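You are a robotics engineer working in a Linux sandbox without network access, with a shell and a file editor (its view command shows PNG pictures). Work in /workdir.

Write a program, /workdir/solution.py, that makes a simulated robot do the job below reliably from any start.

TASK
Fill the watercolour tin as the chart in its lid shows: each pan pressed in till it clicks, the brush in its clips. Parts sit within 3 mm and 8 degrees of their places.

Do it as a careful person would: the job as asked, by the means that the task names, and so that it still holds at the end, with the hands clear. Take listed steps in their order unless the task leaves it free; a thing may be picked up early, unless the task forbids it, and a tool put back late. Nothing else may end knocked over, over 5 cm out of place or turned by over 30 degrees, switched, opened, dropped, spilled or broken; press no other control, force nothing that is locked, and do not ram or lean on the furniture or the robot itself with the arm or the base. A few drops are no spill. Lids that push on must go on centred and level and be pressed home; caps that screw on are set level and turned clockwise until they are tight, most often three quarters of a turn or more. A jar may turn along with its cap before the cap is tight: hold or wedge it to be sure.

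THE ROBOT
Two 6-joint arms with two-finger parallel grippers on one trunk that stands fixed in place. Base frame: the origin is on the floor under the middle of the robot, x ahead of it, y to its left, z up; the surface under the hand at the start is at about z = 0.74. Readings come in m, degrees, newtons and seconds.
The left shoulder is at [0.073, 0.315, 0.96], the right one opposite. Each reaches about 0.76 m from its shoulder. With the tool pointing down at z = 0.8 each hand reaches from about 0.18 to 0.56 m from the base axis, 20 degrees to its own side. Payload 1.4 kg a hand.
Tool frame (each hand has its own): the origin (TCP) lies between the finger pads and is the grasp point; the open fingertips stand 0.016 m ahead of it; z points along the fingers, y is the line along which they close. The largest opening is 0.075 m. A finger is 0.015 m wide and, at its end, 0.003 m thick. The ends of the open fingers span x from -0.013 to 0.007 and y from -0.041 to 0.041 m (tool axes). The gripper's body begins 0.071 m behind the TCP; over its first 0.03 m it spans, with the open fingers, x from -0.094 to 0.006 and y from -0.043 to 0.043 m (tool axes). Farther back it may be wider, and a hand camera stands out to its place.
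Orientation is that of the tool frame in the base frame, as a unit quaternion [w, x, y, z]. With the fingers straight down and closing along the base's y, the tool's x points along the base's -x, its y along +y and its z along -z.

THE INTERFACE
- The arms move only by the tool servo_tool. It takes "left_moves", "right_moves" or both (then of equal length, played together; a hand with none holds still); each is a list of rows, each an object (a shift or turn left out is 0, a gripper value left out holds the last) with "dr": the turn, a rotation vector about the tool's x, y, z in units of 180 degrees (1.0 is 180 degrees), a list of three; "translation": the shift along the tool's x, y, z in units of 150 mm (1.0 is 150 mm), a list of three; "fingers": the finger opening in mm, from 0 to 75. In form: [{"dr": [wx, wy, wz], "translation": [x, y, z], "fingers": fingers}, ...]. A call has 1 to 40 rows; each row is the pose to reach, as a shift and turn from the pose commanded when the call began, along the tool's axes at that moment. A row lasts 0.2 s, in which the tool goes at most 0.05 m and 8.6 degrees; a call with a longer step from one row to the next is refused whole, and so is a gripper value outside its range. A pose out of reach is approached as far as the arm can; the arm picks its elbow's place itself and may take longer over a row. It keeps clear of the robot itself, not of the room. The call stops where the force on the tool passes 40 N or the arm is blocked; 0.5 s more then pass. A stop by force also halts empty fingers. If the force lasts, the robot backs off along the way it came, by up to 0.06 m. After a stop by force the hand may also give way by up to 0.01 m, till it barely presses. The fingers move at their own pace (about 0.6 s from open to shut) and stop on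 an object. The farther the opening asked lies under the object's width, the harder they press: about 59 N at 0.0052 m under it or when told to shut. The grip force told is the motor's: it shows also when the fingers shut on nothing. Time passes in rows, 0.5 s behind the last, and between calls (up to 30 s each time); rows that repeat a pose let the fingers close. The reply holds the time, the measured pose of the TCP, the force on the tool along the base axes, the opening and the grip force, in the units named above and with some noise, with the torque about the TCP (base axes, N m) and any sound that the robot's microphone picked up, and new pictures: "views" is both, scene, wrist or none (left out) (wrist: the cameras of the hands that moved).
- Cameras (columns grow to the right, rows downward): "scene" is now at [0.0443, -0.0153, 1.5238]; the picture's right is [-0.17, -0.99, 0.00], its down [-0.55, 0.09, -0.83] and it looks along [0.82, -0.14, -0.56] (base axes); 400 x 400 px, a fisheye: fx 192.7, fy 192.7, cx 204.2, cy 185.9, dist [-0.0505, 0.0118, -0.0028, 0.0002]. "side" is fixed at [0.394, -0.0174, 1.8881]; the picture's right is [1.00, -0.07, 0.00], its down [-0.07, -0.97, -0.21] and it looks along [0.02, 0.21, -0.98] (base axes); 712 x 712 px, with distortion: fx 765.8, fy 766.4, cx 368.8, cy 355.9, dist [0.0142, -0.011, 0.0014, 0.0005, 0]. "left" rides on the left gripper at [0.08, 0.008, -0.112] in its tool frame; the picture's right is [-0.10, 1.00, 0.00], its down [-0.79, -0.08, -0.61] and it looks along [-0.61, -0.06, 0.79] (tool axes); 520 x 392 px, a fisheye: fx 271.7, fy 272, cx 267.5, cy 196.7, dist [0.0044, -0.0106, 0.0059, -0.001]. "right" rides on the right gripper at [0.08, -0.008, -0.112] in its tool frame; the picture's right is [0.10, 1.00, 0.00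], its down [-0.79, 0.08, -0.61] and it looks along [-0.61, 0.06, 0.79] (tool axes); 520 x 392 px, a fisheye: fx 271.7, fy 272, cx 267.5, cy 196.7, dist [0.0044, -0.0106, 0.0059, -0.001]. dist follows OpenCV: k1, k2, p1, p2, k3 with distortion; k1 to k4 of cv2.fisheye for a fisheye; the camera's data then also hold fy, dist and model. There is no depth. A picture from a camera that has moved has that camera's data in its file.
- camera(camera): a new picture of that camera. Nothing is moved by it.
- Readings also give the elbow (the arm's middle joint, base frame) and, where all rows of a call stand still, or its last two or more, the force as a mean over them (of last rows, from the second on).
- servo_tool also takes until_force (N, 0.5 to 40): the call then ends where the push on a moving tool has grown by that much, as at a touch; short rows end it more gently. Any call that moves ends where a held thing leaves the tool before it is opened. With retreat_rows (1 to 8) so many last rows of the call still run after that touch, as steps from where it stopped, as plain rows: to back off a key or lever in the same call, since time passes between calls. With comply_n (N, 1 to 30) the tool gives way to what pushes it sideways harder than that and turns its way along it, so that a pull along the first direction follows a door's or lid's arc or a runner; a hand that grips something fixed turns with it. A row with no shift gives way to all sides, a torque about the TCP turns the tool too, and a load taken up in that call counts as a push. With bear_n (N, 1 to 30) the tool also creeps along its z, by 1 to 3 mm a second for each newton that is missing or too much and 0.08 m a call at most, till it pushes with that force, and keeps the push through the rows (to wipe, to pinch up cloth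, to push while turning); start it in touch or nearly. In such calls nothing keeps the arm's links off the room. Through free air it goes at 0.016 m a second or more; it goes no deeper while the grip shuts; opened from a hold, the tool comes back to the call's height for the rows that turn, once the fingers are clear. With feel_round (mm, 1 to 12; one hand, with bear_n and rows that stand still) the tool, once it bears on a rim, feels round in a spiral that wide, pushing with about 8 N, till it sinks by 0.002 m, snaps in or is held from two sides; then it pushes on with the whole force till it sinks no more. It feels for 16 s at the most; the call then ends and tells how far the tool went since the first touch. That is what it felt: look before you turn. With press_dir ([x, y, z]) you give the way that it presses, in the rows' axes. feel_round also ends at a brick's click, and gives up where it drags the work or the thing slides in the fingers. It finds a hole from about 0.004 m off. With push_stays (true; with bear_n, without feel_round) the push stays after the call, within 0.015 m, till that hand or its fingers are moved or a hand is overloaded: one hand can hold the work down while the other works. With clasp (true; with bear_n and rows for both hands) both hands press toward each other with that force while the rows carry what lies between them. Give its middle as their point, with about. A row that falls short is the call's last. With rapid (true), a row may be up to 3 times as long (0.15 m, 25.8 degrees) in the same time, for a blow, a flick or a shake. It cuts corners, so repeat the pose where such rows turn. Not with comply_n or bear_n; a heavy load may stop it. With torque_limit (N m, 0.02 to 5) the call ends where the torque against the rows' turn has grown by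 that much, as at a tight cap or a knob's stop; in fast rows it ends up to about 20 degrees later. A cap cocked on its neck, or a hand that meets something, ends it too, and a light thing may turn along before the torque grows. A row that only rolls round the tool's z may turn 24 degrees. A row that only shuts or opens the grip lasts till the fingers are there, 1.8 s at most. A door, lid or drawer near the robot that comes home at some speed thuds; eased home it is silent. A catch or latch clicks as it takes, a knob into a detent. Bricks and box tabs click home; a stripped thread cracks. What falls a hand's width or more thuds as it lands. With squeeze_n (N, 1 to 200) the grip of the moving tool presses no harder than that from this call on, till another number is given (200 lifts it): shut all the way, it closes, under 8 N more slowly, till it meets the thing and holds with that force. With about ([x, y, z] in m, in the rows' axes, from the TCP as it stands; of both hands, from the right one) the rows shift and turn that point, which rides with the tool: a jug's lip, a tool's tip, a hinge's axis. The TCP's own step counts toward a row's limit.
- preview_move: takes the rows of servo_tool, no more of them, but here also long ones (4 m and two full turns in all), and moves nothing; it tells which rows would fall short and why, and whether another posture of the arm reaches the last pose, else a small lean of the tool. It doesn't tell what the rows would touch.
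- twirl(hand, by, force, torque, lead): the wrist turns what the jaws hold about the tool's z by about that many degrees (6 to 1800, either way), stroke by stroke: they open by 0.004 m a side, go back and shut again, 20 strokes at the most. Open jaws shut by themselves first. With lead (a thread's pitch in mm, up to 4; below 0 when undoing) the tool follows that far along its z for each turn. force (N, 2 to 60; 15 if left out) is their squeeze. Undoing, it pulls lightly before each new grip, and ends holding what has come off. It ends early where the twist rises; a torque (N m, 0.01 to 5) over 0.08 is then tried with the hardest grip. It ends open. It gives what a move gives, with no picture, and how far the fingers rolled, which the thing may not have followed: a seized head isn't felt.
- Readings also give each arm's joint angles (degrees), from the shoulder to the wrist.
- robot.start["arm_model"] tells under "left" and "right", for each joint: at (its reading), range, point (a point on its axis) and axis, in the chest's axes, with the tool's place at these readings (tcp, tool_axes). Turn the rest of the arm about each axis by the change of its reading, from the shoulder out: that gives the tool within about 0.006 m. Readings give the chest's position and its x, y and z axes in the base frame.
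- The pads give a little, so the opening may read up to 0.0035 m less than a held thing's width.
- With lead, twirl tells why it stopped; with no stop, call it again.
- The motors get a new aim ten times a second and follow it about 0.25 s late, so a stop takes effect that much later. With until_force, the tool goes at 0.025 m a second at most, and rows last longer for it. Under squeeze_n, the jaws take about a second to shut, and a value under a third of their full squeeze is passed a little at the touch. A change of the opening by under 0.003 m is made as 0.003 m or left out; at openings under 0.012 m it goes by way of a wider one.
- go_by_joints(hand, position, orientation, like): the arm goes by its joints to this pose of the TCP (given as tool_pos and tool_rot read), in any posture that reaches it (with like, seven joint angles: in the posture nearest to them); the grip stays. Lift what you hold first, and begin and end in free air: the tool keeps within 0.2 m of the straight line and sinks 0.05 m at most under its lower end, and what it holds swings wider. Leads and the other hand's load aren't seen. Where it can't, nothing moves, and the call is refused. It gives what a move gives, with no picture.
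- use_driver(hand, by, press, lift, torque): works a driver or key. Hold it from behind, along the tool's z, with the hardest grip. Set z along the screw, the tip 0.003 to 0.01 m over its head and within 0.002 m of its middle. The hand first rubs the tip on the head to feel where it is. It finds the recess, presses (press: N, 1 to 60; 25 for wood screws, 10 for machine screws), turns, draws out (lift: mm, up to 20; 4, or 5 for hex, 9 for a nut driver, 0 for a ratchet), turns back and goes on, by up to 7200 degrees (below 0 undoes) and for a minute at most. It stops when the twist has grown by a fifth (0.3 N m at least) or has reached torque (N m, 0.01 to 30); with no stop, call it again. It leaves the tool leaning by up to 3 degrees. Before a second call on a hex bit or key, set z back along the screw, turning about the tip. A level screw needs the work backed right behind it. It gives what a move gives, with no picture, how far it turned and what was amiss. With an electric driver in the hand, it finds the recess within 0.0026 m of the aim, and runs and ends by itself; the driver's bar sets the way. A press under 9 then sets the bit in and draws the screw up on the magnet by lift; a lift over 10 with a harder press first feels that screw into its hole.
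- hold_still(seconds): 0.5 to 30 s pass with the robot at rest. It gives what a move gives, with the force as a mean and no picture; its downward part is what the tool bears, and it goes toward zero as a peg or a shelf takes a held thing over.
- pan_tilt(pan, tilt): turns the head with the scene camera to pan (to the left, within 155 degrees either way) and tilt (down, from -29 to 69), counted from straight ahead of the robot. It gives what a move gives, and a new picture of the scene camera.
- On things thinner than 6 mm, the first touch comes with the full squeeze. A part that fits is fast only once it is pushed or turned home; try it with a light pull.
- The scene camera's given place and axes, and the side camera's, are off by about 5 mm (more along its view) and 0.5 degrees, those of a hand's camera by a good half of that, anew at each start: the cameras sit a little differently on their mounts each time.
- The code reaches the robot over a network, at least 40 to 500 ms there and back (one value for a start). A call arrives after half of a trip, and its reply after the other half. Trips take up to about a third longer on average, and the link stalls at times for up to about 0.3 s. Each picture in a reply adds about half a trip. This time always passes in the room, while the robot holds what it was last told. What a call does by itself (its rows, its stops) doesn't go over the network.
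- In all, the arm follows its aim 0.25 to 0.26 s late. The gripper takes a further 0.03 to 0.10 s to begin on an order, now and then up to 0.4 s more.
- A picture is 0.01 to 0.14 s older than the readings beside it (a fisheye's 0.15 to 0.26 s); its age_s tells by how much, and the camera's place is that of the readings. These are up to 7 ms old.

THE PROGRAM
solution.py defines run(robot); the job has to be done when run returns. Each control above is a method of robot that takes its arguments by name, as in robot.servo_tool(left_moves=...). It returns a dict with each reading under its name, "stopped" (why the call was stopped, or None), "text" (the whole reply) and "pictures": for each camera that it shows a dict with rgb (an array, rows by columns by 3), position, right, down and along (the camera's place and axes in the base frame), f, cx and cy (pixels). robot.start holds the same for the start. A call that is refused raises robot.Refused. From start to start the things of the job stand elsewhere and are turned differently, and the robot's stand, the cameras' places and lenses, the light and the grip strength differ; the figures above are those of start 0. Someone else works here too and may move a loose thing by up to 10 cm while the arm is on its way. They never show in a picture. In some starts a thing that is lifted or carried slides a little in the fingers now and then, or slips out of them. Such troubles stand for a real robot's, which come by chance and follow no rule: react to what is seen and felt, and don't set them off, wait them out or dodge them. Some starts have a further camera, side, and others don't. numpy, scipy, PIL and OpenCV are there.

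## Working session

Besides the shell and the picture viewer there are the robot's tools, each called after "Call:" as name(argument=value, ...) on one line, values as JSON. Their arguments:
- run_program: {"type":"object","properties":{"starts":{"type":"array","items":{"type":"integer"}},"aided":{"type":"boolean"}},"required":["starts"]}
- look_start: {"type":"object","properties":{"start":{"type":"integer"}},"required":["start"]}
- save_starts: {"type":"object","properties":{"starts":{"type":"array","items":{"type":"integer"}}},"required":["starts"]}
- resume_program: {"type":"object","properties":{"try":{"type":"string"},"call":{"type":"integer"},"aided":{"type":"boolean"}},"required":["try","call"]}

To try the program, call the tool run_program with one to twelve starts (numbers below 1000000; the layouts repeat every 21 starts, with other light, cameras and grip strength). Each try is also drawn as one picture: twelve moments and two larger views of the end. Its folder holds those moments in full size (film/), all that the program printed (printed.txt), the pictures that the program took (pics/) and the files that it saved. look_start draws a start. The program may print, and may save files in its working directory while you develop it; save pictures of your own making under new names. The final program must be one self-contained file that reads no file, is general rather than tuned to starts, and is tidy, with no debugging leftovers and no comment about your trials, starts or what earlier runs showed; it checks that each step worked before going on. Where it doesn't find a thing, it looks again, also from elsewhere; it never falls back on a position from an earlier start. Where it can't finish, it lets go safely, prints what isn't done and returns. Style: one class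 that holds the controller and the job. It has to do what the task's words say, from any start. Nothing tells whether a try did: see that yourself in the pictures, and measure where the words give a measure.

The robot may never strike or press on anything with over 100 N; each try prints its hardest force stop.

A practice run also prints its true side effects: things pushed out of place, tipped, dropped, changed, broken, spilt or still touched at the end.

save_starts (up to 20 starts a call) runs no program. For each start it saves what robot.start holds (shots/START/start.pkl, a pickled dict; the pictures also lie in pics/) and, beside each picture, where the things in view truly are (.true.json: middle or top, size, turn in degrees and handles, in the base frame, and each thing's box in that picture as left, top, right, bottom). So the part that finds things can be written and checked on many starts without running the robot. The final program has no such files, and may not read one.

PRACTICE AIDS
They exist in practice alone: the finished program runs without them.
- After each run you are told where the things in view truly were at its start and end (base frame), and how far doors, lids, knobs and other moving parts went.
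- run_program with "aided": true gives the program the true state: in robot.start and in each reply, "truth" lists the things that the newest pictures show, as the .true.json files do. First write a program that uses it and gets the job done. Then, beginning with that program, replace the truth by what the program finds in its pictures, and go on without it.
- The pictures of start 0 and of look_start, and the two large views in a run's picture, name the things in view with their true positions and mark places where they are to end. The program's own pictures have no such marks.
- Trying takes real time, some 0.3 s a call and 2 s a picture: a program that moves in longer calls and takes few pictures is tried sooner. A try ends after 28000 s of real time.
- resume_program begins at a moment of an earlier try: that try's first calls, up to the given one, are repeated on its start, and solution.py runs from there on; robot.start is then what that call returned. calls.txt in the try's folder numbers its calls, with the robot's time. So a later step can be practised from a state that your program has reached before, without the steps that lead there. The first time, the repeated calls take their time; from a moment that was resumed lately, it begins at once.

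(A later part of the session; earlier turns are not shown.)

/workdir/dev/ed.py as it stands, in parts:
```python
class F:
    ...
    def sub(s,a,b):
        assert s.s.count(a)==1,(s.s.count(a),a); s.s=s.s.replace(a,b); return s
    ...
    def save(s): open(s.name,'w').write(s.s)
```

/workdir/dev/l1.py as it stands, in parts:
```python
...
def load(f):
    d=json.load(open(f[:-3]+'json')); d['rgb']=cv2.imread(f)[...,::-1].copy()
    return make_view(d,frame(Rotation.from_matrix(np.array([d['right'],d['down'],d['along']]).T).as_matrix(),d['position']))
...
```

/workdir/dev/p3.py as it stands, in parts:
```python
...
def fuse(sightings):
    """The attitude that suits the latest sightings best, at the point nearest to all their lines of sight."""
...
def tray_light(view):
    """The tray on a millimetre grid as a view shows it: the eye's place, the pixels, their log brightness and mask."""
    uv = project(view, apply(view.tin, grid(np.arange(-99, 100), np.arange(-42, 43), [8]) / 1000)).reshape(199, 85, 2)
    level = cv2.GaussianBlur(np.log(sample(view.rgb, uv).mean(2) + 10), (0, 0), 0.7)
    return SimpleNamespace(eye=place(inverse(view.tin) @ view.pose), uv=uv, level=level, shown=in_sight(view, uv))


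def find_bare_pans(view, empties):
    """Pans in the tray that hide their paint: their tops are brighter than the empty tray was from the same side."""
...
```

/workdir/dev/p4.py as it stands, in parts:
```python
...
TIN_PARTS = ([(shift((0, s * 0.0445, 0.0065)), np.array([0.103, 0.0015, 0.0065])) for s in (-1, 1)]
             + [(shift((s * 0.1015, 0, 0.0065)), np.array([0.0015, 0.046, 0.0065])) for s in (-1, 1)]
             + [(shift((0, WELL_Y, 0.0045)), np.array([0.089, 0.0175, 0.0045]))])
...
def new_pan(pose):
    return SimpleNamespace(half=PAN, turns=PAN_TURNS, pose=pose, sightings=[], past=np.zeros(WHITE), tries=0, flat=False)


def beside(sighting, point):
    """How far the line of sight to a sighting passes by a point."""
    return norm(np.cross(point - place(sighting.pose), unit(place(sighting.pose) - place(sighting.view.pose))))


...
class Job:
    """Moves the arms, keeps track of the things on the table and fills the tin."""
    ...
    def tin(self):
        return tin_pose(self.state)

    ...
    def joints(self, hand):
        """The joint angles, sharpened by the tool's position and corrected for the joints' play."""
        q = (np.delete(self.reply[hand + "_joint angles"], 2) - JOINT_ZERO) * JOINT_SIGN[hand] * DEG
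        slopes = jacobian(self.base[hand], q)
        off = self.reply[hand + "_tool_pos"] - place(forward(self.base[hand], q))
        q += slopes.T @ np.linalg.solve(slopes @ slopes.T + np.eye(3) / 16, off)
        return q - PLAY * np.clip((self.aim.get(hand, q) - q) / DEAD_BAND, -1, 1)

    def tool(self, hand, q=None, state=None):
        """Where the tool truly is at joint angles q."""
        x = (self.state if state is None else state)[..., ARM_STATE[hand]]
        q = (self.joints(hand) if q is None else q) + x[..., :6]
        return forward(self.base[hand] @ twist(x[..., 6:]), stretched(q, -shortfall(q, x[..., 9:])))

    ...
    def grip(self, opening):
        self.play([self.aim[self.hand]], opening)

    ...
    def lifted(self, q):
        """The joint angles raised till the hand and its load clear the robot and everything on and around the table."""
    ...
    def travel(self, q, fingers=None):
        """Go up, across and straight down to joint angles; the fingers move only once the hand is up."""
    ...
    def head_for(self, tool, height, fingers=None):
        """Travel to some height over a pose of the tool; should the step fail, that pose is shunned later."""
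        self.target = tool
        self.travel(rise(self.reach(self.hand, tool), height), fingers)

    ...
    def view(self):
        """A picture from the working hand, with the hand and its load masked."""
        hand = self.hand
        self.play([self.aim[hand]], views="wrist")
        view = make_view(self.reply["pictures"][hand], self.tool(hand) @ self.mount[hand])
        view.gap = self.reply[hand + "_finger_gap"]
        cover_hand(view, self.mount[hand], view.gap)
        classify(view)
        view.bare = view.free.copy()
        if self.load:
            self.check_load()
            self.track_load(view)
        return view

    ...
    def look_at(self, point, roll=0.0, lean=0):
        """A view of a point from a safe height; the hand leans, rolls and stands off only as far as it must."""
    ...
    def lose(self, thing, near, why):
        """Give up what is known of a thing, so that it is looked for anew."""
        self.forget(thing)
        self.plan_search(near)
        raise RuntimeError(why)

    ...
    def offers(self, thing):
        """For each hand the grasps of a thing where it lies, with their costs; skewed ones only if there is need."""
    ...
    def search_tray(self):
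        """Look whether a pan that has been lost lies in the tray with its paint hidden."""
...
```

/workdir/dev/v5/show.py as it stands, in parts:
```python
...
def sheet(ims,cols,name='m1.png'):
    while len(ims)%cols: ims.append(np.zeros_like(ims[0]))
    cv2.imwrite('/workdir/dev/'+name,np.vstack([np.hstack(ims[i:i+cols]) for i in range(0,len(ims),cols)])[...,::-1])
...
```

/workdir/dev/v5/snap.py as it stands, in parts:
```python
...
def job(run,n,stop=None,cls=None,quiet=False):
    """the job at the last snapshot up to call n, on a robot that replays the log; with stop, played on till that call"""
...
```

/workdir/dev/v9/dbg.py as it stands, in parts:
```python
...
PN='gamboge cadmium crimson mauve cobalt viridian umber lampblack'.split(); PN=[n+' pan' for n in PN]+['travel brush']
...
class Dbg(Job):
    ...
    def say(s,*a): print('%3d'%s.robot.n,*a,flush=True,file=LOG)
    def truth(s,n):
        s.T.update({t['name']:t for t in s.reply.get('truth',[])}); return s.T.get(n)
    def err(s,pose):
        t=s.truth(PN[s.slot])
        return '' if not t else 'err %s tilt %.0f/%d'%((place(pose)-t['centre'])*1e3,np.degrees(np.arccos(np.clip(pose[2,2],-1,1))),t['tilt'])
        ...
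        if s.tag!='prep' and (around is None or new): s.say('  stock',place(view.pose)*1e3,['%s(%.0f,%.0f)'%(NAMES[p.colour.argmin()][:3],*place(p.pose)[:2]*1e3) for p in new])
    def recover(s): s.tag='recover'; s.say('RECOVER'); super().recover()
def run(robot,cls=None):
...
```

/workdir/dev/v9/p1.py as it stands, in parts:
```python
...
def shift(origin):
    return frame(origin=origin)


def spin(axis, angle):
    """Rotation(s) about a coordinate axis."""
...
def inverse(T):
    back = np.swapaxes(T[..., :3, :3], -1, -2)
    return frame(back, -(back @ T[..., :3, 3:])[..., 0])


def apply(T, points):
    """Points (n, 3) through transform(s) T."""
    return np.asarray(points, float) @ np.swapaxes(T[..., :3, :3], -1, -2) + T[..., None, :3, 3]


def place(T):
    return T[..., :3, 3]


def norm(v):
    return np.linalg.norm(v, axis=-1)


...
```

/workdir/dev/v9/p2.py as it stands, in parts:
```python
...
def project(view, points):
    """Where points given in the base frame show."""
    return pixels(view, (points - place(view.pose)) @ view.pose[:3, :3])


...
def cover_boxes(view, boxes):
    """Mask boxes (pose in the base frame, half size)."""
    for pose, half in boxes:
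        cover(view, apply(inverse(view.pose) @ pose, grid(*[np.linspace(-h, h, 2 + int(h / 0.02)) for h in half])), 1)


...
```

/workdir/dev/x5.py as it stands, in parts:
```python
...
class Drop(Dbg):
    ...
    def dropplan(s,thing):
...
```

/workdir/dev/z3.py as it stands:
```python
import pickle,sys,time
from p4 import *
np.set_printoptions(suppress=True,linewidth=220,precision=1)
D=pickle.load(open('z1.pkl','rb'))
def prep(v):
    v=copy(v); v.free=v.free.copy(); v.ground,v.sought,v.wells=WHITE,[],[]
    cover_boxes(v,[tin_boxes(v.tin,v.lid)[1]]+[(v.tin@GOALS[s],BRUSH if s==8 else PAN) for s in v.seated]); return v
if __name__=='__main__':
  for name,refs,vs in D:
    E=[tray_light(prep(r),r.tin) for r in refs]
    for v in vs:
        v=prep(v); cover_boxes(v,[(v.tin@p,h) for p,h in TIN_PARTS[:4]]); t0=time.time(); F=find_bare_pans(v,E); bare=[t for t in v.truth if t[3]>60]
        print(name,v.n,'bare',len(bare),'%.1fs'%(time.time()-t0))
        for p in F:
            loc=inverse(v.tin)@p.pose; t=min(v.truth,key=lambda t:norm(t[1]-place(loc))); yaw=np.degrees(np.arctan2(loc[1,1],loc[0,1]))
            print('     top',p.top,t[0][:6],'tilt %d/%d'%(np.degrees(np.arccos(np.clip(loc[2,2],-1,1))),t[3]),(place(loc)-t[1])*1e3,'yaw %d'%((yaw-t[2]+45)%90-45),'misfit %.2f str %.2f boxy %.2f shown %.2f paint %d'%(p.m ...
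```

```bash
cd /workdir/dev; cat > z4.py <<'E'
from z3 import *
for name,refs,vs in D[:4]:
    def pp(v):
        v=prep(v); cover_boxes(v,[(v.tin@p,h) for p,h in TIN_PARTS[:4]]); return v
    E=[tray_light(pp(r)) for r in refs]
    for g in range(0,len(vs),6):
        S=[s for v in vs[g:g+6] for s in find_bare_pans(pp(v),E)]; S.sort(key=lambda s:s.boxy-s.misfit); v=vs[g+5]
        print(name,g,len(S),[t[3] for t in v.truth])
        while S:
            near=[s for s in S if beside(s,place(S[-1].pose))<.012]; S=[s for s in S if not any(s is o for o in near)]
            pose,_=fuse(near); loc=inverse(v.est)@pose; t=min(v.truth,key=lambda t:norm(t[1]-place(loc)))
            print('    ',len(near),'%.2f'%(near[-1].boxy-near[-1].misfit),t[0][:6],'tilt %d/%d'%(np.degrees(np.arccos(np.clip(loc[2,2],-1,1))),t[3]),(place(loc)-t[1])*1e3)
E
OPENBLAS_NUM_THREADS=1 python z4.py
cat > z5.py <<'E'
import snap
from p4 import *
np.set_printoptions(suppress=True,linewidth=220,precision=1)
j=snap.job('047_start327',10**6,quiet=True); j.empties=[]; j.misses=[]
print(j.edge,j.slot,[place(p.pose)*1e3 for p in j.pans]); j.load=None
for x in (0.17,0.19,0.21,0.23):
  for y in (0.0,0.045,0.15,0.25):
    row=[]
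    for yaw in (0,45,90,135):
        p=new_pan(shift((x,y,TABLE+0.006))@spin(2,yaw*DEG)); row.append('%5.1f'%min(t.min() for _,_,t,_ in j.offers(p)))
    looks=[]
    for hand in j.base:
        j.hand=hand; j.travel=lambda q,f=None:looks.append(np.round(place(j.tool(hand,q))*1e3)); j.view=lambda:None
        try: j.look_at((x,y))
        except RuntimeError: looks.append(None)
    print(x,y,row,looks)
E
OPENBLAS_NUM_THREADS=1 python z5.py
```

```text
048_start300 0 0 [0]
048_start300 6 5 [180, 0]
     5 0.84 crimso tilt 180/180 [-0.7 -0.3  1.9]
048_start302 0 3 [95]
     3 0.88 cadmiu tilt 89/95 [-0.8 -1.7 -2.2]
048_start302 6 2 [94, 11]
     2 0.86 cadmiu tilt 89/94 [-0.3 -1.2  0.5]
048_start304 0 0 [0]
048_start304 6 0 [0, 17]
048_start304 12 6 [0, 17, 180]
     6 0.90 umber  tilt 179/180 [-0.9  0.1  5.9]
048_start304 18 10 [0, 17, 92, 180]
     5 0.91 umber  tilt 180/180 [-0.9  0.   6. ]
     5 0.59 mauve  tilt 90/92 [ -0.5  -1.3 -10.1]
048_start305 0 0 [18]
048_start305 6 4 [0, 90]
     4 0.88 viridi tilt 90/90 [ 0.1 -1.2  1.1]
0.5880000000000001 8 [array([ 466.9, -253.3,  754. ]), array([475.9, 104.4, 753.9]), array([190.9,  42.5, 746.1])]
0.17 0.0 ['  inf', '  inf', '  inf', '  inf'] [array([200.,  -0., 890.]), array([230.,  -0., 890.])]
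0.17 0.045 ['  inf', '  inf', '  inf', '  inf'] [array([230.,  45., 890.]), array([230.,  45., 890.])]
0.17 0.15 ['  inf', '  inf', '  inf', '  inf'] [array([230., 150., 890.]), array([227., 136., 890.])]
0.17 0.25 ['  inf', '  inf', '  inf', '  inf'] [array([230., 250., 890.]), array([221., 205., 890.])]
0.19 0.0 ['  5.4', ' 14.7', '  8.4', ' 11.7'] [array([220.,   0., 890.]), array([220.,   0., 890.])]
0.19 0.045 ['  5.3', ' 20.5', '  9.0', ' 12.8'] [array([220.,  45., 890.]), array([220.,  45., 890.])]
0.19 0.15 ['  4.9', ' 15.7', '  7.9', ' 12.8'] [array([220., 150., 890.]), array([216., 136., 890.])]
0.19 0.25 ['  5.1', ' 17.5', '  8.1', ' 14.9'] [array([220., 250., 890.]), array([238., 198., 890.])]
0.21 0.0 ['  1.2', '  2.4', '  4.2', '  0.8'] [array([210.,   0., 890.]), array([240.,   0., 890.])]
0.21 0.045 ['  1.2', '  3.3', '  4.7', '  7.1'] [array([210.,  45., 890.]), array([240.,  45., 890.])]
0.21 0.15 ['  0.3', '  2.5', '  3.3', '  0.6'] [array([210., 150., 890.]), array([235., 136., 890.])]
0.21 0.25 ['  0.4', '  1.9', '  3.4', '  0.8'] [array([210., 250., 890.]), array([228., 206., 890.])]
0.23 0.0 ['  4.1', '  0.9', '  1.1', '  0.1'] [array([230.,   0., 890.]), array([230.,  -0., 890.])]
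0.23 0.045 ['  4.4', '  1.1', '  4.1', '  1.9'] [array([230.,  45., 890.]), array([230.,  45., 890.])]
0.23 0.15 ['  0.3', '  0.3', '  2.2', '  0.3'] [array([230., 150., 890.]), array([225., 136., 890.])]
0.23 0.25 ['  0.3', '  0.3', '  3.3', '  0.3'] [array([230., 250., 890.]), array([244., 199., 890.])]
```

```bash
cd /workdir/dev; cat >> x5.py <<'E'
class Slip(Drop):
    """the whole job, but some pans fall into the tin, turned over"""
    run=Job.run
    def prepare(s):
        s.rng=np.random.default_rng(int(s.reply['left_tool_pos'][0]*1e5)); s.due=[0,2,4,6]; super().prepare(); dbg.LIMIT=4500
    def fetch(s,thing):
        if s.slot==8 or s.tries[s.slot]>1 or not s.due or len(s.seated)<s.due[0]: return super().fetch(thing)
        try: p0=s.dropplan(thing)
        except RuntimeError: return super().fetch(thing)
        s.plan=s.dropplan
        try: super().fetch(thing)
        finally: del s.plan
        try: p=s.dropplan(thing)
        except RuntimeError: return
        s.head_for(p.pose@p.grasp,0.0); s.grip(0.06); s.due.pop(0); s.load=None
        s.travel(s.lifted(s.joints(s.hand))); s.view(); t=s.truth(PN[s.slot]); s.say('DROPPED',PN[s.slot],t and (apply(inverse(s.tin),[t['centre']])[0]*1e3,t['tilt']))
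        s.target=None; s.lose(thing,place(p.pose),'slip')
E
python - <<'E'
from ed import F
f=F('dbg.py')
f.sub("    def recover(s):","""    def search_tray(s):
        n,k=len(s.pans),s.robot.n; super().search_tray()
        if s.robot.n>k: s.say('  TRAY',[(len(p.sightings),s.err(p.pose)) for p in s.pans[n:]])
    def recover(s):""")
f.save()
E
sed -i 's/x5.Drop/x5.Slip/' ../solution.py; cat sm.sh
```

```text
#!/bin/bash
# sm.sh RUN : compact story of a run
grep -E "HANDLE|left |fail|DONE|POKE|UNSEAT|heard (thud|pop)|tin moved" /workdir/runs/$1/dbg.txt | awk '/HANDLE/{printf "\n%s %s:", $1,$3; next} /DONE/{printf " DONE"; next} /tin moved/{printf " TIN"; next} /POKE/{printf " POKE"; next} /UNSEAT/{printf " UNSEAT-%s",$3; next} /heard/{printf " %s",$3; next} /failed/{n=$1; $1=$2=$3=$4=""; sub(/stopped in row [0-9]+ \(.* hand\): /,""); printf " FAIL%s(%s)", n, substr($0,5,28); next} /  left /{sub(/.*true /,""); gsub(/ +/," "); printf " left%s",$0}' | cut -c1-${2:-200}; echo
```

Call:
run_program(starts=[300,302,304,305,324,327], aided=true)

```text
start 300: the program ran to its end; ended at 2678 s after 903 calls; force stops 0; side effects: none; picture: runs/049_start300/film.png
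truly, at the start (base frame, m): watercolour tin middle [0.426, 0.117, 0.746], turned -12.0 degrees; travel brush middle [0.426, -0.12, 0.762], turned -90.0 degrees; gamboge pan middle [0.406, 0.371, 0.746], turned -64.0 degrees; cadmium pan middle [0.533, -0.205, 0.751], turned 40.0 degrees; crimson pan middle [0.566, 0.298, 0.75], turned -165.0 degrees; mauve pan middle [0.475, -0.161, 0.754], turned 6.0 degrees; cobalt pan middle [0.441, 0.263, 0.754], turned -107.0 degrees; viridian pan middle [0.467, 0.22, 0.754], turned 78.0 degrees; umber pan middle [0.466, -0.063, 0.754], turned 73.0 degrees; lampblack pan middle [0.431, 0.334, 0.754], turned -75.0 degrees; watercolour tin lid middle [0.441, 0.186, 0.795], turned to 112.0 degrees (shut 0.0, open 112.0); pan board middle [0.48, 0.296, 0.744], turned -75.0 degrees; turquoise pan middle [0.529, 0.257, 0.754], turned -75.0 degrees; brush board middle [0.488, -0.12, 0.751], turned -90.0 degrees; rose pan middle [0.518, -0.101, 0.754], turned -90.0 degrees
truly, at the end (base frame, m): watercolour tin middle [0.425, 0.117, 0.746], turned -12.0 degrees; travel brush middle [0.426, -0.12, 0.762], turned -90.0 degrees; gamboge pan middle [0.351, 0.141, 0.751], turned -11.0 degrees; cadmium pan middle [0.373, 0.136, 0.751], turned 168.0 degrees; crimson pan middle [0.394, 0.132, 0.751], turned 169.0 degrees; mauve pan middle [0.416, 0.128, 0.751], turned -12.0 degrees; cobalt pan middle [0.438, 0.123, 0.751], turned -12.0 degrees; viridian pan middle [0.459, 0.119, 0.751], turned -12.0 degrees; umber pan middle [0.452, 0.112, 0.767], turned -67.0 degrees; lampblack pan middle [0.502, 0.11, 0.751], turned 168.0 degrees; pan board middle [0.48, 0.296, 0.744], turned -75.0 degrees; watercolour tin lid middle [0.439,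 0.187, 0.795], turned to 112.0 degrees (shut 0.0, open 112.0); turquoise pan middle [0.529, 0.257, 0.754], turned -75.0 degrees
truly, parts that move: watercolour tin lid turns from 0 (shut) to 112 (open) degrees: 112 at the start, 112 to 112 on the way, 112 at the end
seated [0, 1, 2, 3, 4, 5, 7] tries [ 3  2  2  3  3  1 10  2  0]

start 302: the program ran to its end; ended at 2532 s after 859 calls; force stops 0; side effects: none; picture: runs/049_start302/film.png
truly, at the start (base frame, m): watercolour tin middle [0.425, -0.067, 0.746], turned 71.0 degrees; travel brush middle [0.426, -0.28, 0.762], turned -86.0 degrees; gamboge pan middle [0.47, 0.143, 0.754], turned 5.0 degrees; cadmium pan middle [0.473, -0.277, 0.754], turned -92.0 degrees; crimson pan middle [0.545, 0.145, 0.754], turned -154.0 degrees; mauve pan middle [0.569, -0.221, 0.746], turned -176.0 degrees; cobalt pan middle [0.42, 0.081, 0.754], turned 37.0 degrees; viridian pan middle [0.543, 0.202, 0.754], turned -136.0 degrees; umber pan middle [0.518, -0.326, 0.754], turned 4.0 degrees; lampblack pan middle [0.451, 0.2, 0.754], turned -90.0 degrees; watercolour tin lid middle [0.358, -0.044, 0.795], turned to 112.0 degrees (shut 0.0, open 112.0); brush board middle [0.488, -0.276, 0.751], turned -86.0 degrees; rose pan middle [0.516, -0.254, 0.754], turned -86.0 degrees; turquoise pan middle [0.525, 0.1, 0.754], turned -90.0 degrees; pan board middle [0.488, 0.15, 0.744], turned -90.0 degrees
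truly, at the end (base frame, m): watercolour tin middle [0.425, -0.067, 0.746], turned 71.0 degrees; travel brush middle [0.453, -0.079, 0.752], turned 72.0 degrees; gamboge pan middle [0.393, -0.138, 0.751], turned 72.0 degrees; cadmium pan middle [0.4, -0.117, 0.751], turned 71.0 degrees; crimson pan middle [0.407, -0.096, 0.751], turned 72.0 degrees; mauve pan middle [0.414, -0.075, 0.751], turned -108.0 degrees; cobalt pan middle [0.421, -0.054, 0.751], turned 72.0 degrees; viridian pan middle [0.393, -0.118, 0.767], turned -153.0 degrees; umber pan middle [0.435, -0.012, 0.751], turned 71.0 degrees; lampblack pan middle [0.442, 0.008, 0.751], turned -108.0 degrees; brush board middle [0.489, -0.274, 0.751], turned -86.0 degrees; rose pan middle [0.517, -0.253, 0.754], turned -86.0 degrees
truly, parts that move: watercolour tin lid turns from 0 (shut) to 112 (open) degrees: 112 at the start, 112 to 112 on the way, 112 at the end
seated [0, 1, 2, 3, 4, 6, 7, 8] tries [3 1 1 3 2 2 1 3 1]

start 304: the program ran to its end; ended at 2575 s after 968 calls; force stops 0; side effects: none; picture: runs/049_start304/film.png
truly, at the start (base frame, m): watercolour tin middle [0.383, -0.083, 0.746], turned 22.0 degrees; travel brush middle [0.376, -0.32, 0.762], turned -90.0 degrees; gamboge pan middle [0.383, 0.096, 0.754], turned 73.0 degrees; cadmium pan middle [0.419, -0.249, 0.754], turned -87.0 degrees; crimson pan middle [0.504, 0.102, 0.754], turned -45.0 degrees; mauve pan middle [0.505, -0.376, 0.754], turned 97.0 degrees; cobalt pan middle [0.401, 0.05, 0.754], turned -90.0 degrees; viridian pan middle [0.448, 0.185, 0.75], turned 110.0 degrees; umber pan middle [0.5, -0.248, 0.754], turned 53.0 degrees; lampblack pan middle [0.436, 0.13, 0.754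], turned 8.0 degrees; watercolour tin lid middle [0.356, -0.018, 0.795], turned to 112.0 degrees (shut 0.0, open 112.0); pan board middle [0.438, 0.1, 0.744], turned -90.0 degrees; rose pan middle [0.468, -0.301, 0.754], turned -90.0 degrees; brush board middle [0.438, -0.32, 0.751], turned -90.0 degrees; turquoise pan middle [0.475, 0.05, 0.754], turned -90.0 degrees; etching paper middle [0.72, 0.04, 0.85], its own corners [[0.645, -0.055, 0.85], [0.795, -0.055, 0.85], [0.795, 0.135, 0.85], [0.645, 0.135, 0.85]], 100% lying open
truly, at the end (base frame, m): watercolour tin middle [0.382, -0.086, 0.746], turned 21.0 degrees; travel brush middle [0.391, -0.115, 0.752], turned 21.0 degrees; gamboge pan middle [0.307, -0.106, 0.751], turned -160.0 degrees; cadmium pan middle [0.328, -0.098, 0.751], turned -159.0 degrees; crimson pan middle [0.348, -0.09, 0.751], turned 22.0 degrees; mauve pan middle [0.369, -0.082, 0.751], turned -159.0 degrees; cobalt pan middle [0.389, -0.074, 0.751], turned -159.0 degrees; viridian pan middle [0.41, -0.067, 0.751], turned -159.0 degrees; umber pan middle [0.43, -0.059, 0.751], turned -159.0 degrees; lampblack pan middle [0.451, -0.051, 0.751], turned 21.0 degrees; brush board middle [0.438, -0.32, 0.751], turned -90.0 degrees; rose pan middle [0.468, -0.301, 0.754], turned -90.0 degrees
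truly, parts that move: watercolour tin lid turns from 0 (shut) to 112 (open) degrees: 112 at the start, 112 to 112 on the way, 112 at the end
seated [0, 1, 2, 3, 4, 5, 6, 7, 8] tries [ 4  4  4  5  2  5 11  4  1]

start 305: the program ran to its end; ended at 2560 s after 956 calls; force stops 0; side effects: none; picture: runs/049_start305/film.png
truly, at the start (base frame, m): watercolour tin middle [0.477, 0.053, 0.746], turned -13.0 degrees; travel brush middle [0.426, -0.17, 0.762], turned -90.0 degrees; gamboge pan middle [0.553, 0.334, 0.751], turned 8.0 degrees; cadmium pan middle [0.474, -0.253, 0.751], turned -55.0 degrees; crimson pan middle [0.549, 0.263, 0.754], turned -81.0 degrees; mauve pan middle [0.508, -0.106, 0.754], turned -104.0 degrees; cobalt pan middle [0.475, 0.218, 0.754], turned 69.0 degrees; viridian pan middle [0.509, 0.334, 0.751], turned -66.0 degrees; umber pan middle [0.566, -0.231, 0.753], turned -70.0 degrees; lampblack pan middle [0.462, 0.313, 0.754], turned -70.0 degrees; brush board middle [0.488, -0.17, 0.751], turned -90.0 degrees; rose pan middle [0.518, -0.151, 0.754], turned -90.0 degrees; pan board middle [0.488, 0.25, 0.744], turned -90.0 degrees
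truly, at the end (base frame, m): watercolour tin middle [0.476, 0.055, 0.746], turned -13.0 degrees; travel brush middle [0.469, 0.025, 0.752], turned -13.0 degrees; gamboge pan middle [0.403, 0.079, 0.751], turned 167.0 degrees; cadmium pan middle [0.424, 0.074, 0.751], turned 167.0 degrees; crimson pan middle [0.445, 0.07, 0.751], turned 167.0 degrees; mauve pan middle [0.467, 0.065, 0.751], turned -13.0 degrees; cobalt pan middle [0.488, 0.06, 0.751], turned -12.0 degrees; viridian pan middle [0.51, 0.055, 0.751], turned 167.0 degrees; umber pan middle [0.531, 0.05, 0.751], turned -13.0 degrees; lampblack pan middle [0.553, 0.045, 0.751], turned -13.0 degrees; pan board middle [0.488, 0.25, 0.744], turned -90.0 degrees
truly, parts that move: watercolour tin lid turns from 0 (shut) to 112 (open) degrees: 112 at the start, 111.9 to 112 on the way, 112 at the end; paper table etching paper drawer slides from 0 (shut) to 381 (open) mm: 0 at the start, 0 to 0 on the way, 0 at the end
seated [0, 1, 2, 3, 4, 5, 6, 7, 8] tries [3 2 2 4 5 3 2 3 1]

start 324: the program ran to its end; ended at 2636 s after 965 calls; force stops 0; side effects: none; picture: runs/049_start324/film.png
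truly, at the start (base frame, m): watercolour tin middle [0.432, -0.07, 0.746], turned 96.0 degrees; travel brush middle [0.426, -0.27, 0.762], turned -90.0 degrees; gamboge pan middle [0.568, 0.153, 0.754], turned 151.0 degrees; cadmium pan middle [0.465, -0.254, 0.754], turned 84.0 degrees; crimson pan middle [0.527, 0.223, 0.746], turned -100.0 degrees; mauve pan middle [0.552, -0.332, 0.754], turned 33.0 degrees; cobalt pan middle [0.42, 0.073, 0.752], turned -15.0 degrees; viridian pan middle [0.536, 0.186, 0.754], turned -99.0 degrees; umber pan middle [0.493, -0.311, 0.754], turned -21.0 degrees; lampblack pan middle [0.469, 0.16, 0.754], turned -170.0 degrees; watercolour tin lid middle [0.362, -0.078, 0.795], turned to 112.0 degrees (shut 0.0, open 112.0); brush board middle [0.488, -0.27, 0.751], turned -90.0 degrees; rose pan middle [0.518, -0.251, 0.754], turned -90.0 degrees; turquoise pan middle [0.52, 0.087, 0.754], turned -99.0 degrees; pan board middle [0.492, 0.143, 0.744], turned -99.0 degrees
truly, at the end (base frame, m): watercolour tin middle [0.429, -0.069, 0.746], turned 97.0 degrees; travel brush middle [0.459, -0.065, 0.752], turned 97.0 degrees; gamboge pan middle [0.43, -0.146, 0.751], turned 96.0 degrees; cadmium pan middle [0.428, -0.124, 0.751], turned 97.0 degrees; crimson pan middle [0.425, -0.103, 0.751], turned 97.0 degrees; mauve pan middle [0.423, -0.081, 0.751], turned 96.0 degrees; cobalt pan middle [0.42, -0.059, 0.751], turned -83.0 degrees; viridian pan middle [0.418, -0.037, 0.751], turned -83.0 degrees; umber pan middle [0.415, -0.015, 0.751], turned -84.0 degrees; lampblack pan middle [0.413, 0.007, 0.751], turned 97.0 degrees; brush board middle [0.488, -0.27, 0.751], turned -90.0 degrees; rose pan middle [0.517, -0.251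, 0.754], turned -90.0 degrees; watercolour tin lid middle [0.359, -0.077, 0.795], turned to 112.0 degrees (shut 0.0, open 112.0)
truly, parts that move: watercolour tin lid turns from 0 (shut) to 112 (open) degrees: 112 at the start, 111.7 to 112 on the way, 112 at the end
seated [0, 1, 2, 3, 4, 5, 6, 7, 8] tries [2 4 3 2 3 2 3 7 1]

start 327: the program ran to its end; ended at 2735 s after 940 calls; force stops 0; side effects: none; picture: runs/049_start327/film.png
truly, at the start (base frame, m): watercolour tin middle [0.41, -0.072, 0.746], turned -28.0 degrees; travel brush middle [0.378, -0.288, 0.762], turned -81.0 degrees; gamboge pan middle [0.389, 0.144, 0.754], turned 18.0 degrees; cadmium pan middle [0.459, -0.216, 0.754], turned -80.0 degrees; crimson pan middle [0.448, 0.225, 0.754], turned -57.0 degrees; mauve pan middle [0.49, -0.316, 0.754], turned -131.0 degrees; cobalt pan middle [0.386, 0.079, 0.754], turned -78.0 degrees; viridian pan middle [0.521, 0.23, 0.746], turned 26.0 degrees; umber pan middle [0.416, -0.253, 0.754], turned 9.0 degrees; lampblack pan middle [0.357, 0.235, 0.75], turned -70.0 degrees; pan board middle [0.436, 0.155, 0.744], turned -89.0 degrees; turquoise pan middle [0.474, 0.105, 0.754], turned -89.0 degrees; watercolour tin lid middle [0.443, -0.01, 0.795], turned to 112.0 degrees (shut 0.0, open 112.0); rose pan middle [0.466, -0.254, 0.754], turned -80.0 degrees; brush board middle [0.439, -0.278, 0.751], turned -80.0 degrees; etching paper middle [0.72, 0.09, 0.85], its own corners [[0.645, -0.005, 0.85], [0.795, -0.005, 0.85], [0.795, 0.185, 0.85], [0.645, 0.185, 0.85]], 100% lying open
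truly, at the end (base frame, m): watercolour tin middle [0.409, -0.071, 0.746], turned -28.0 degrees; travel brush middle [0.394, -0.097, 0.752], turned -28.0 degrees; gamboge pan middle [0.345, -0.028, 0.751], turned -28.0 degrees; cadmium pan middle [0.365, -0.038, 0.751], turned -28.0 degrees; crimson pan middle [0.384, -0.049, 0.751], turned -28.0 degrees; mauve pan middle [0.403, -0.059, 0.751], turned -28.0 degrees; cobalt pan middle [0.423, -0.069, 0.751], turned 152.0 degrees; viridian pan middle [0.442, -0.08, 0.751], turned -28.0 degrees; umber pan middle [0.462, -0.09, 0.751], turned -28.0 degrees; lampblack pan middle [0.481, -0.101, 0.751], turned -28.0 degrees; brush board middle [0.439, -0.278, 0.751], turned -80.0 degrees; rose pan middle [0.465, -0.254, 0.754], turned -80.0 degrees; pan board middle [0.439, 0.156, 0.744], turned -89.0 degrees
truly, parts that move: watercolour tin lid turns from 0 (shut) to 112 (open) degrees: 112 at the start, 112 to 112 on the way, 112 at the end
seated [0, 1, 2, 3, 4, 5, 6, 7, 8] tries [2 3 2 2 3 6 3 5 1]
```

```bash
cd /workdir/dev; for r in ../runs/049_*; do echo $r; grep -E "DROPPED|TRAY|Error" $r/dbg.txt | cut -c1-150; done; ./sm.sh 049_start300 | tail -14;  ./sm.sh 049_start302 | tail -9; ./sm.sh 049_start304 | grep umber
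```

```text
../runs/049_start300
 65 DROPPED gamboge pan (array([27.1, 33.4, 13. ]), 18)
207 DROPPED cobalt pan (array([ -1.5, -25.1,  14. ]), 90)
496 DROPPED umber pan (array([26.8,  1.7, 27. ]), 90)
518   TRAY [(1, 'err [ 18.  -10.6 -12.3] tilt 90/90')]
544   TRAY []
594   TRAY []
632   TRAY []
670   TRAY []
716   TRAY []
754   TRAY [(1, 'err [ 19.   -9.9 -12.4] tilt 90/90')]
780   TRAY []
834   TRAY []
../runs/049_start302
 78 DROPPED gamboge pan (array([  1.8, -26.7,  11. ]), 0)
197 DROPPED mauve pan (array([-59. ,   5.8,  32. ]), 90)
219   TRAY [(1, 'err [ 9.6  4.5 -8.6] tilt 90/90')]
419 DROPPED viridian pan (array([-60.8,  14.2,  27. ]), 90)
443   TRAY []
460 DROPPED lampblack pan (array([-63.9, -26.2,  16. ]), 22)
558   TRAY []
732   TRAY []
../runs/049_start304
 79 DROPPED gamboge pan (array([-53.8, -24.7,  14. ]), 90)
275 DROPPED umber pan (array([ 16.2, -20.2,  16. ]), 161)
297   TRAY [(5, 'err [-0.8 -1.1 -2. ] tilt 180/161')]
331   TRAY [(5, 'err [ 0.7 -0.9 -2.4] tilt 180/161')]
359   TRAY [(5, 'err [ 0.3 -0.8 -2.2] tilt 180/161')]
614 DROPPED viridian pan (array([47.4,  1.9, 15. ]), 180)
636   TRAY [(6, 'err [ 0.3  0.6 -0.8] tilt 180/180')]
../runs/049_start305
197 DROPPED cobalt pan (array([ 14.3, -30.4,  16. ]), 158)
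219   TRAY [(1, 'err [ 1.6  0.2 -0.1] tilt 153/158')]
272   TRAY [(1, 'err [-0.6  0.8 -3.8] tilt 180/164')]
303   TRAY [(1, 'err [-0.9  0.8 -3.3] tilt 180/164')]
410 DROPPED viridian pan (array([ 12.4, -16.9,  14. ]), 12)
613 DROPPED mauve pan (array([-50.9,  -4.5,  23. ]), 0)
635   TRAY []
749   TRAY []
../runs/049_start324
127 DROPPED cadmium pan (array([ 16.8, -14.7,  18. ]), 116)
149   TRAY [(1, 'err [-1.1  1.6 -1.1] tilt 114/116')]
306 DROPPED umber pan (array([61.8, 23.4, 15. ]), 0)
451 DROPPED cobalt pan (array([18.1, -2.1, 15. ]), 180)
473   TRAY [(5, 'err [-0.9  1.1 -0.7] tilt 180/180')]
631 DROPPED lampblack pan (array([89.5, -3.9, 17. ]), 170)
653   TRAY [(1, 'err [-3.  -4.9 -2.3] tilt 142/170')]
717   TRAY [(2, 'err [ 0.7 -6.2 -0.4] tilt 125/169')]
../runs/049_start327
229 DROPPED cadmium pan (array([ 47.3, -20.8,  17. ]), 95)
251   TRAY [(4, 'err [ 0.9 -2.5 -1.6] tilt 90/95')]
392 DROPPED lampblack pan (array([-67.4, -19. ,  16. ]), 140)
414   TRAY [(4, 'err [ 0.5 -0.3 -0.6] tilt 144/140')]
472   TRAY [(4, 'err [-1.3 -1.7 -1.6] tilt 90/95')]
402 mauve: FAIL414(the thing is not where it wa)
420 mauve: left[ -71.1 -146.6 -5. ] yaw -17 tilt 0
442 mauve: DONE
472 umber: FAIL496(slip)
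518 umber: FAIL522(the thing is not where it wa)
570 umber: FAIL572(the thing is not where it wa)
608 umber: FAIL610(the thing is not where it wa)
646 umber: FAIL648(the thing is not where it wa)
684 umber: FAIL686(the thing is not where it wa)
692 umber: FAIL694(the thing is not where it wa)
730 umber: FAIL732(the thing is not where it wa)
754 umber: FAIL758(the thing is not where it wa)
808 umber: FAIL810(the thing is not where it wa)

341 cobalt: left[265.6 161.8 -5. ] yaw 80 tilt 0
366 cobalt: DONE
398 viridian: FAIL419(slip)
443 lampblack: FAIL460(slip)
468 lampblack: left[-296.7 -18.6 -5. ] yaw -73 tilt 0
503 lampblack: DONE
670 travel: DONE
708 viridian: FAIL710(the thing is not where it wa)

249 umber: FAIL275(slip)
297 umber: FAIL309(the thing is not where it wa)
331 umber: FAIL337(the thing is not where it wa)
359 umber: left[-204.2 -129.4 -2. ] yaw 86 tilt 90
720 umber: left[-223.6 -172.3 -5. ] yaw 70 tilt 0
747 umber: UNSEAT-viridian UNSEAT-umber UNSEAT-lampblack pop left[-0. -0.5 0. ] yaw 0 tilt 0
852 umber: POKE left[0.4 0.4 0. ] yaw 0 tilt 0
870 umber: FAIL892(the fingers do not hold the ) TIN
896 umber: POKE left[-0.5 -0.5 0. ] yaw 0 tilt 0
913 umber: POKE left[-0.5 -0.5 0. ] yaw 0 tilt 0
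933 umber:
```

```bash
cd /workdir/dev; awk '$1>=496 && $1<=612' ../runs/049_start300/dbg.txt | grep -vE "settle|line" | cut -c1-160 | head -50; cat > crop.py <<'E'
import sys; from z1 import *; from show import sheet
L=rec.load('/workdir/runs/'+sys.argv[1]); ims=[]
for n in map(int,sys.argv[2:]):
    while not L[n][2]['pictures']: n+=1
    v=mk(L,n); c=project(v,place(v.tin)).astype(int); im=cv2.getRectSubPix(v.rgb,(260,200),tuple(map(float,c)))
    im=cv2.resize(im,None,fx=2,fy=2,interpolation=cv2.INTER_CUBIC); cv2.putText(im,str(n),(3,14),0,.5,(255,0,255),1); ims.append(im)
sheet(ims,3)
E
python crop.py 049_start300 498 500 502 504 506 508 514 516 518
```

```text
496 DROPPED umber pan (array([26.8,  1.7, 27. ]), 90)
496 A step failed: slip
496 RECOVER
500   stock [383.7 155.9 999.1] []
502   stock [400.7  51.8 999.2] ['pin(516,-100)']
504   stock [481.1 190.6 998.2] []
518   TRAY [(1, 'err [ 18.  -10.6 -12.3] tilt 90/90')]
518 HANDLE umber pan t=1367 err [ 18.  -10.6 -12.3] tilt 90/90
522   gone brown [470.  101.4 754.7]
522 A step failed: the thing is not where it was, or has another colour
522 RECOVER
526   stock [398.2 142.3 998.4] []
528   stock [417.   39.1 999.9] []
530   stock [498.7 177.5 997. ] ['bla(640,142)']
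544   TRAY []
546   stock [345.4 -30.7 975.9] []
548   stock [421.8 -49.9 952.2] []
552   stock [359.2 256.7 997.6] []
554   stock [ 250.4  135.7 1000.8] []
556   stock [451.2 266.3 986.5] []
558   stock [348.1  13.7 980.3] []
560   stock [382.7  22.6 998.5] []
562   stock [471.5 154.1 999.6] []
564   stock [417.4  42.3 949.9] []
566   stock [ 230.5  267.1 1001.8] []
568   stock [266.5  -9.7 999.5] []
570   stock [484.7  35.9 997.6] ['yel(634,126)']
570 HANDLE umber pan t=1543 err [182.1  14.4  -1.7] tilt 114/90
572   gone black [640.3 132.6 751.2]
572   gone yellow [634.1 126.4 765.3]
572 A step failed: the thing is not where it was, or has another colour
572 RECOVER
576   stock [474.1 182.2 963.2] []
578   stock [526.7  76.6 991.1] []
580   stock [589.5 225.1 992.7] []
594   TRAY []
596   stock [421.9 -46.4 951.9] []
600   stock [450.6 256.4 983.4] []
602   stock [368.7 122.3 998.3] []
604   stock [417.8  38.5 950.8] []
606   stock [359.9 260.9 999.6] []
608   stock [480.   31.2 997.3] ['yel(635,124)']
608 HANDLE umber pan t=1675 err [183.   12.2  -1.4] tilt 112/90
610   gone yellow [635.  124.2 765.6]
610 A step failed: the thing is not where it was, or has another colour
610 RECOVER
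```

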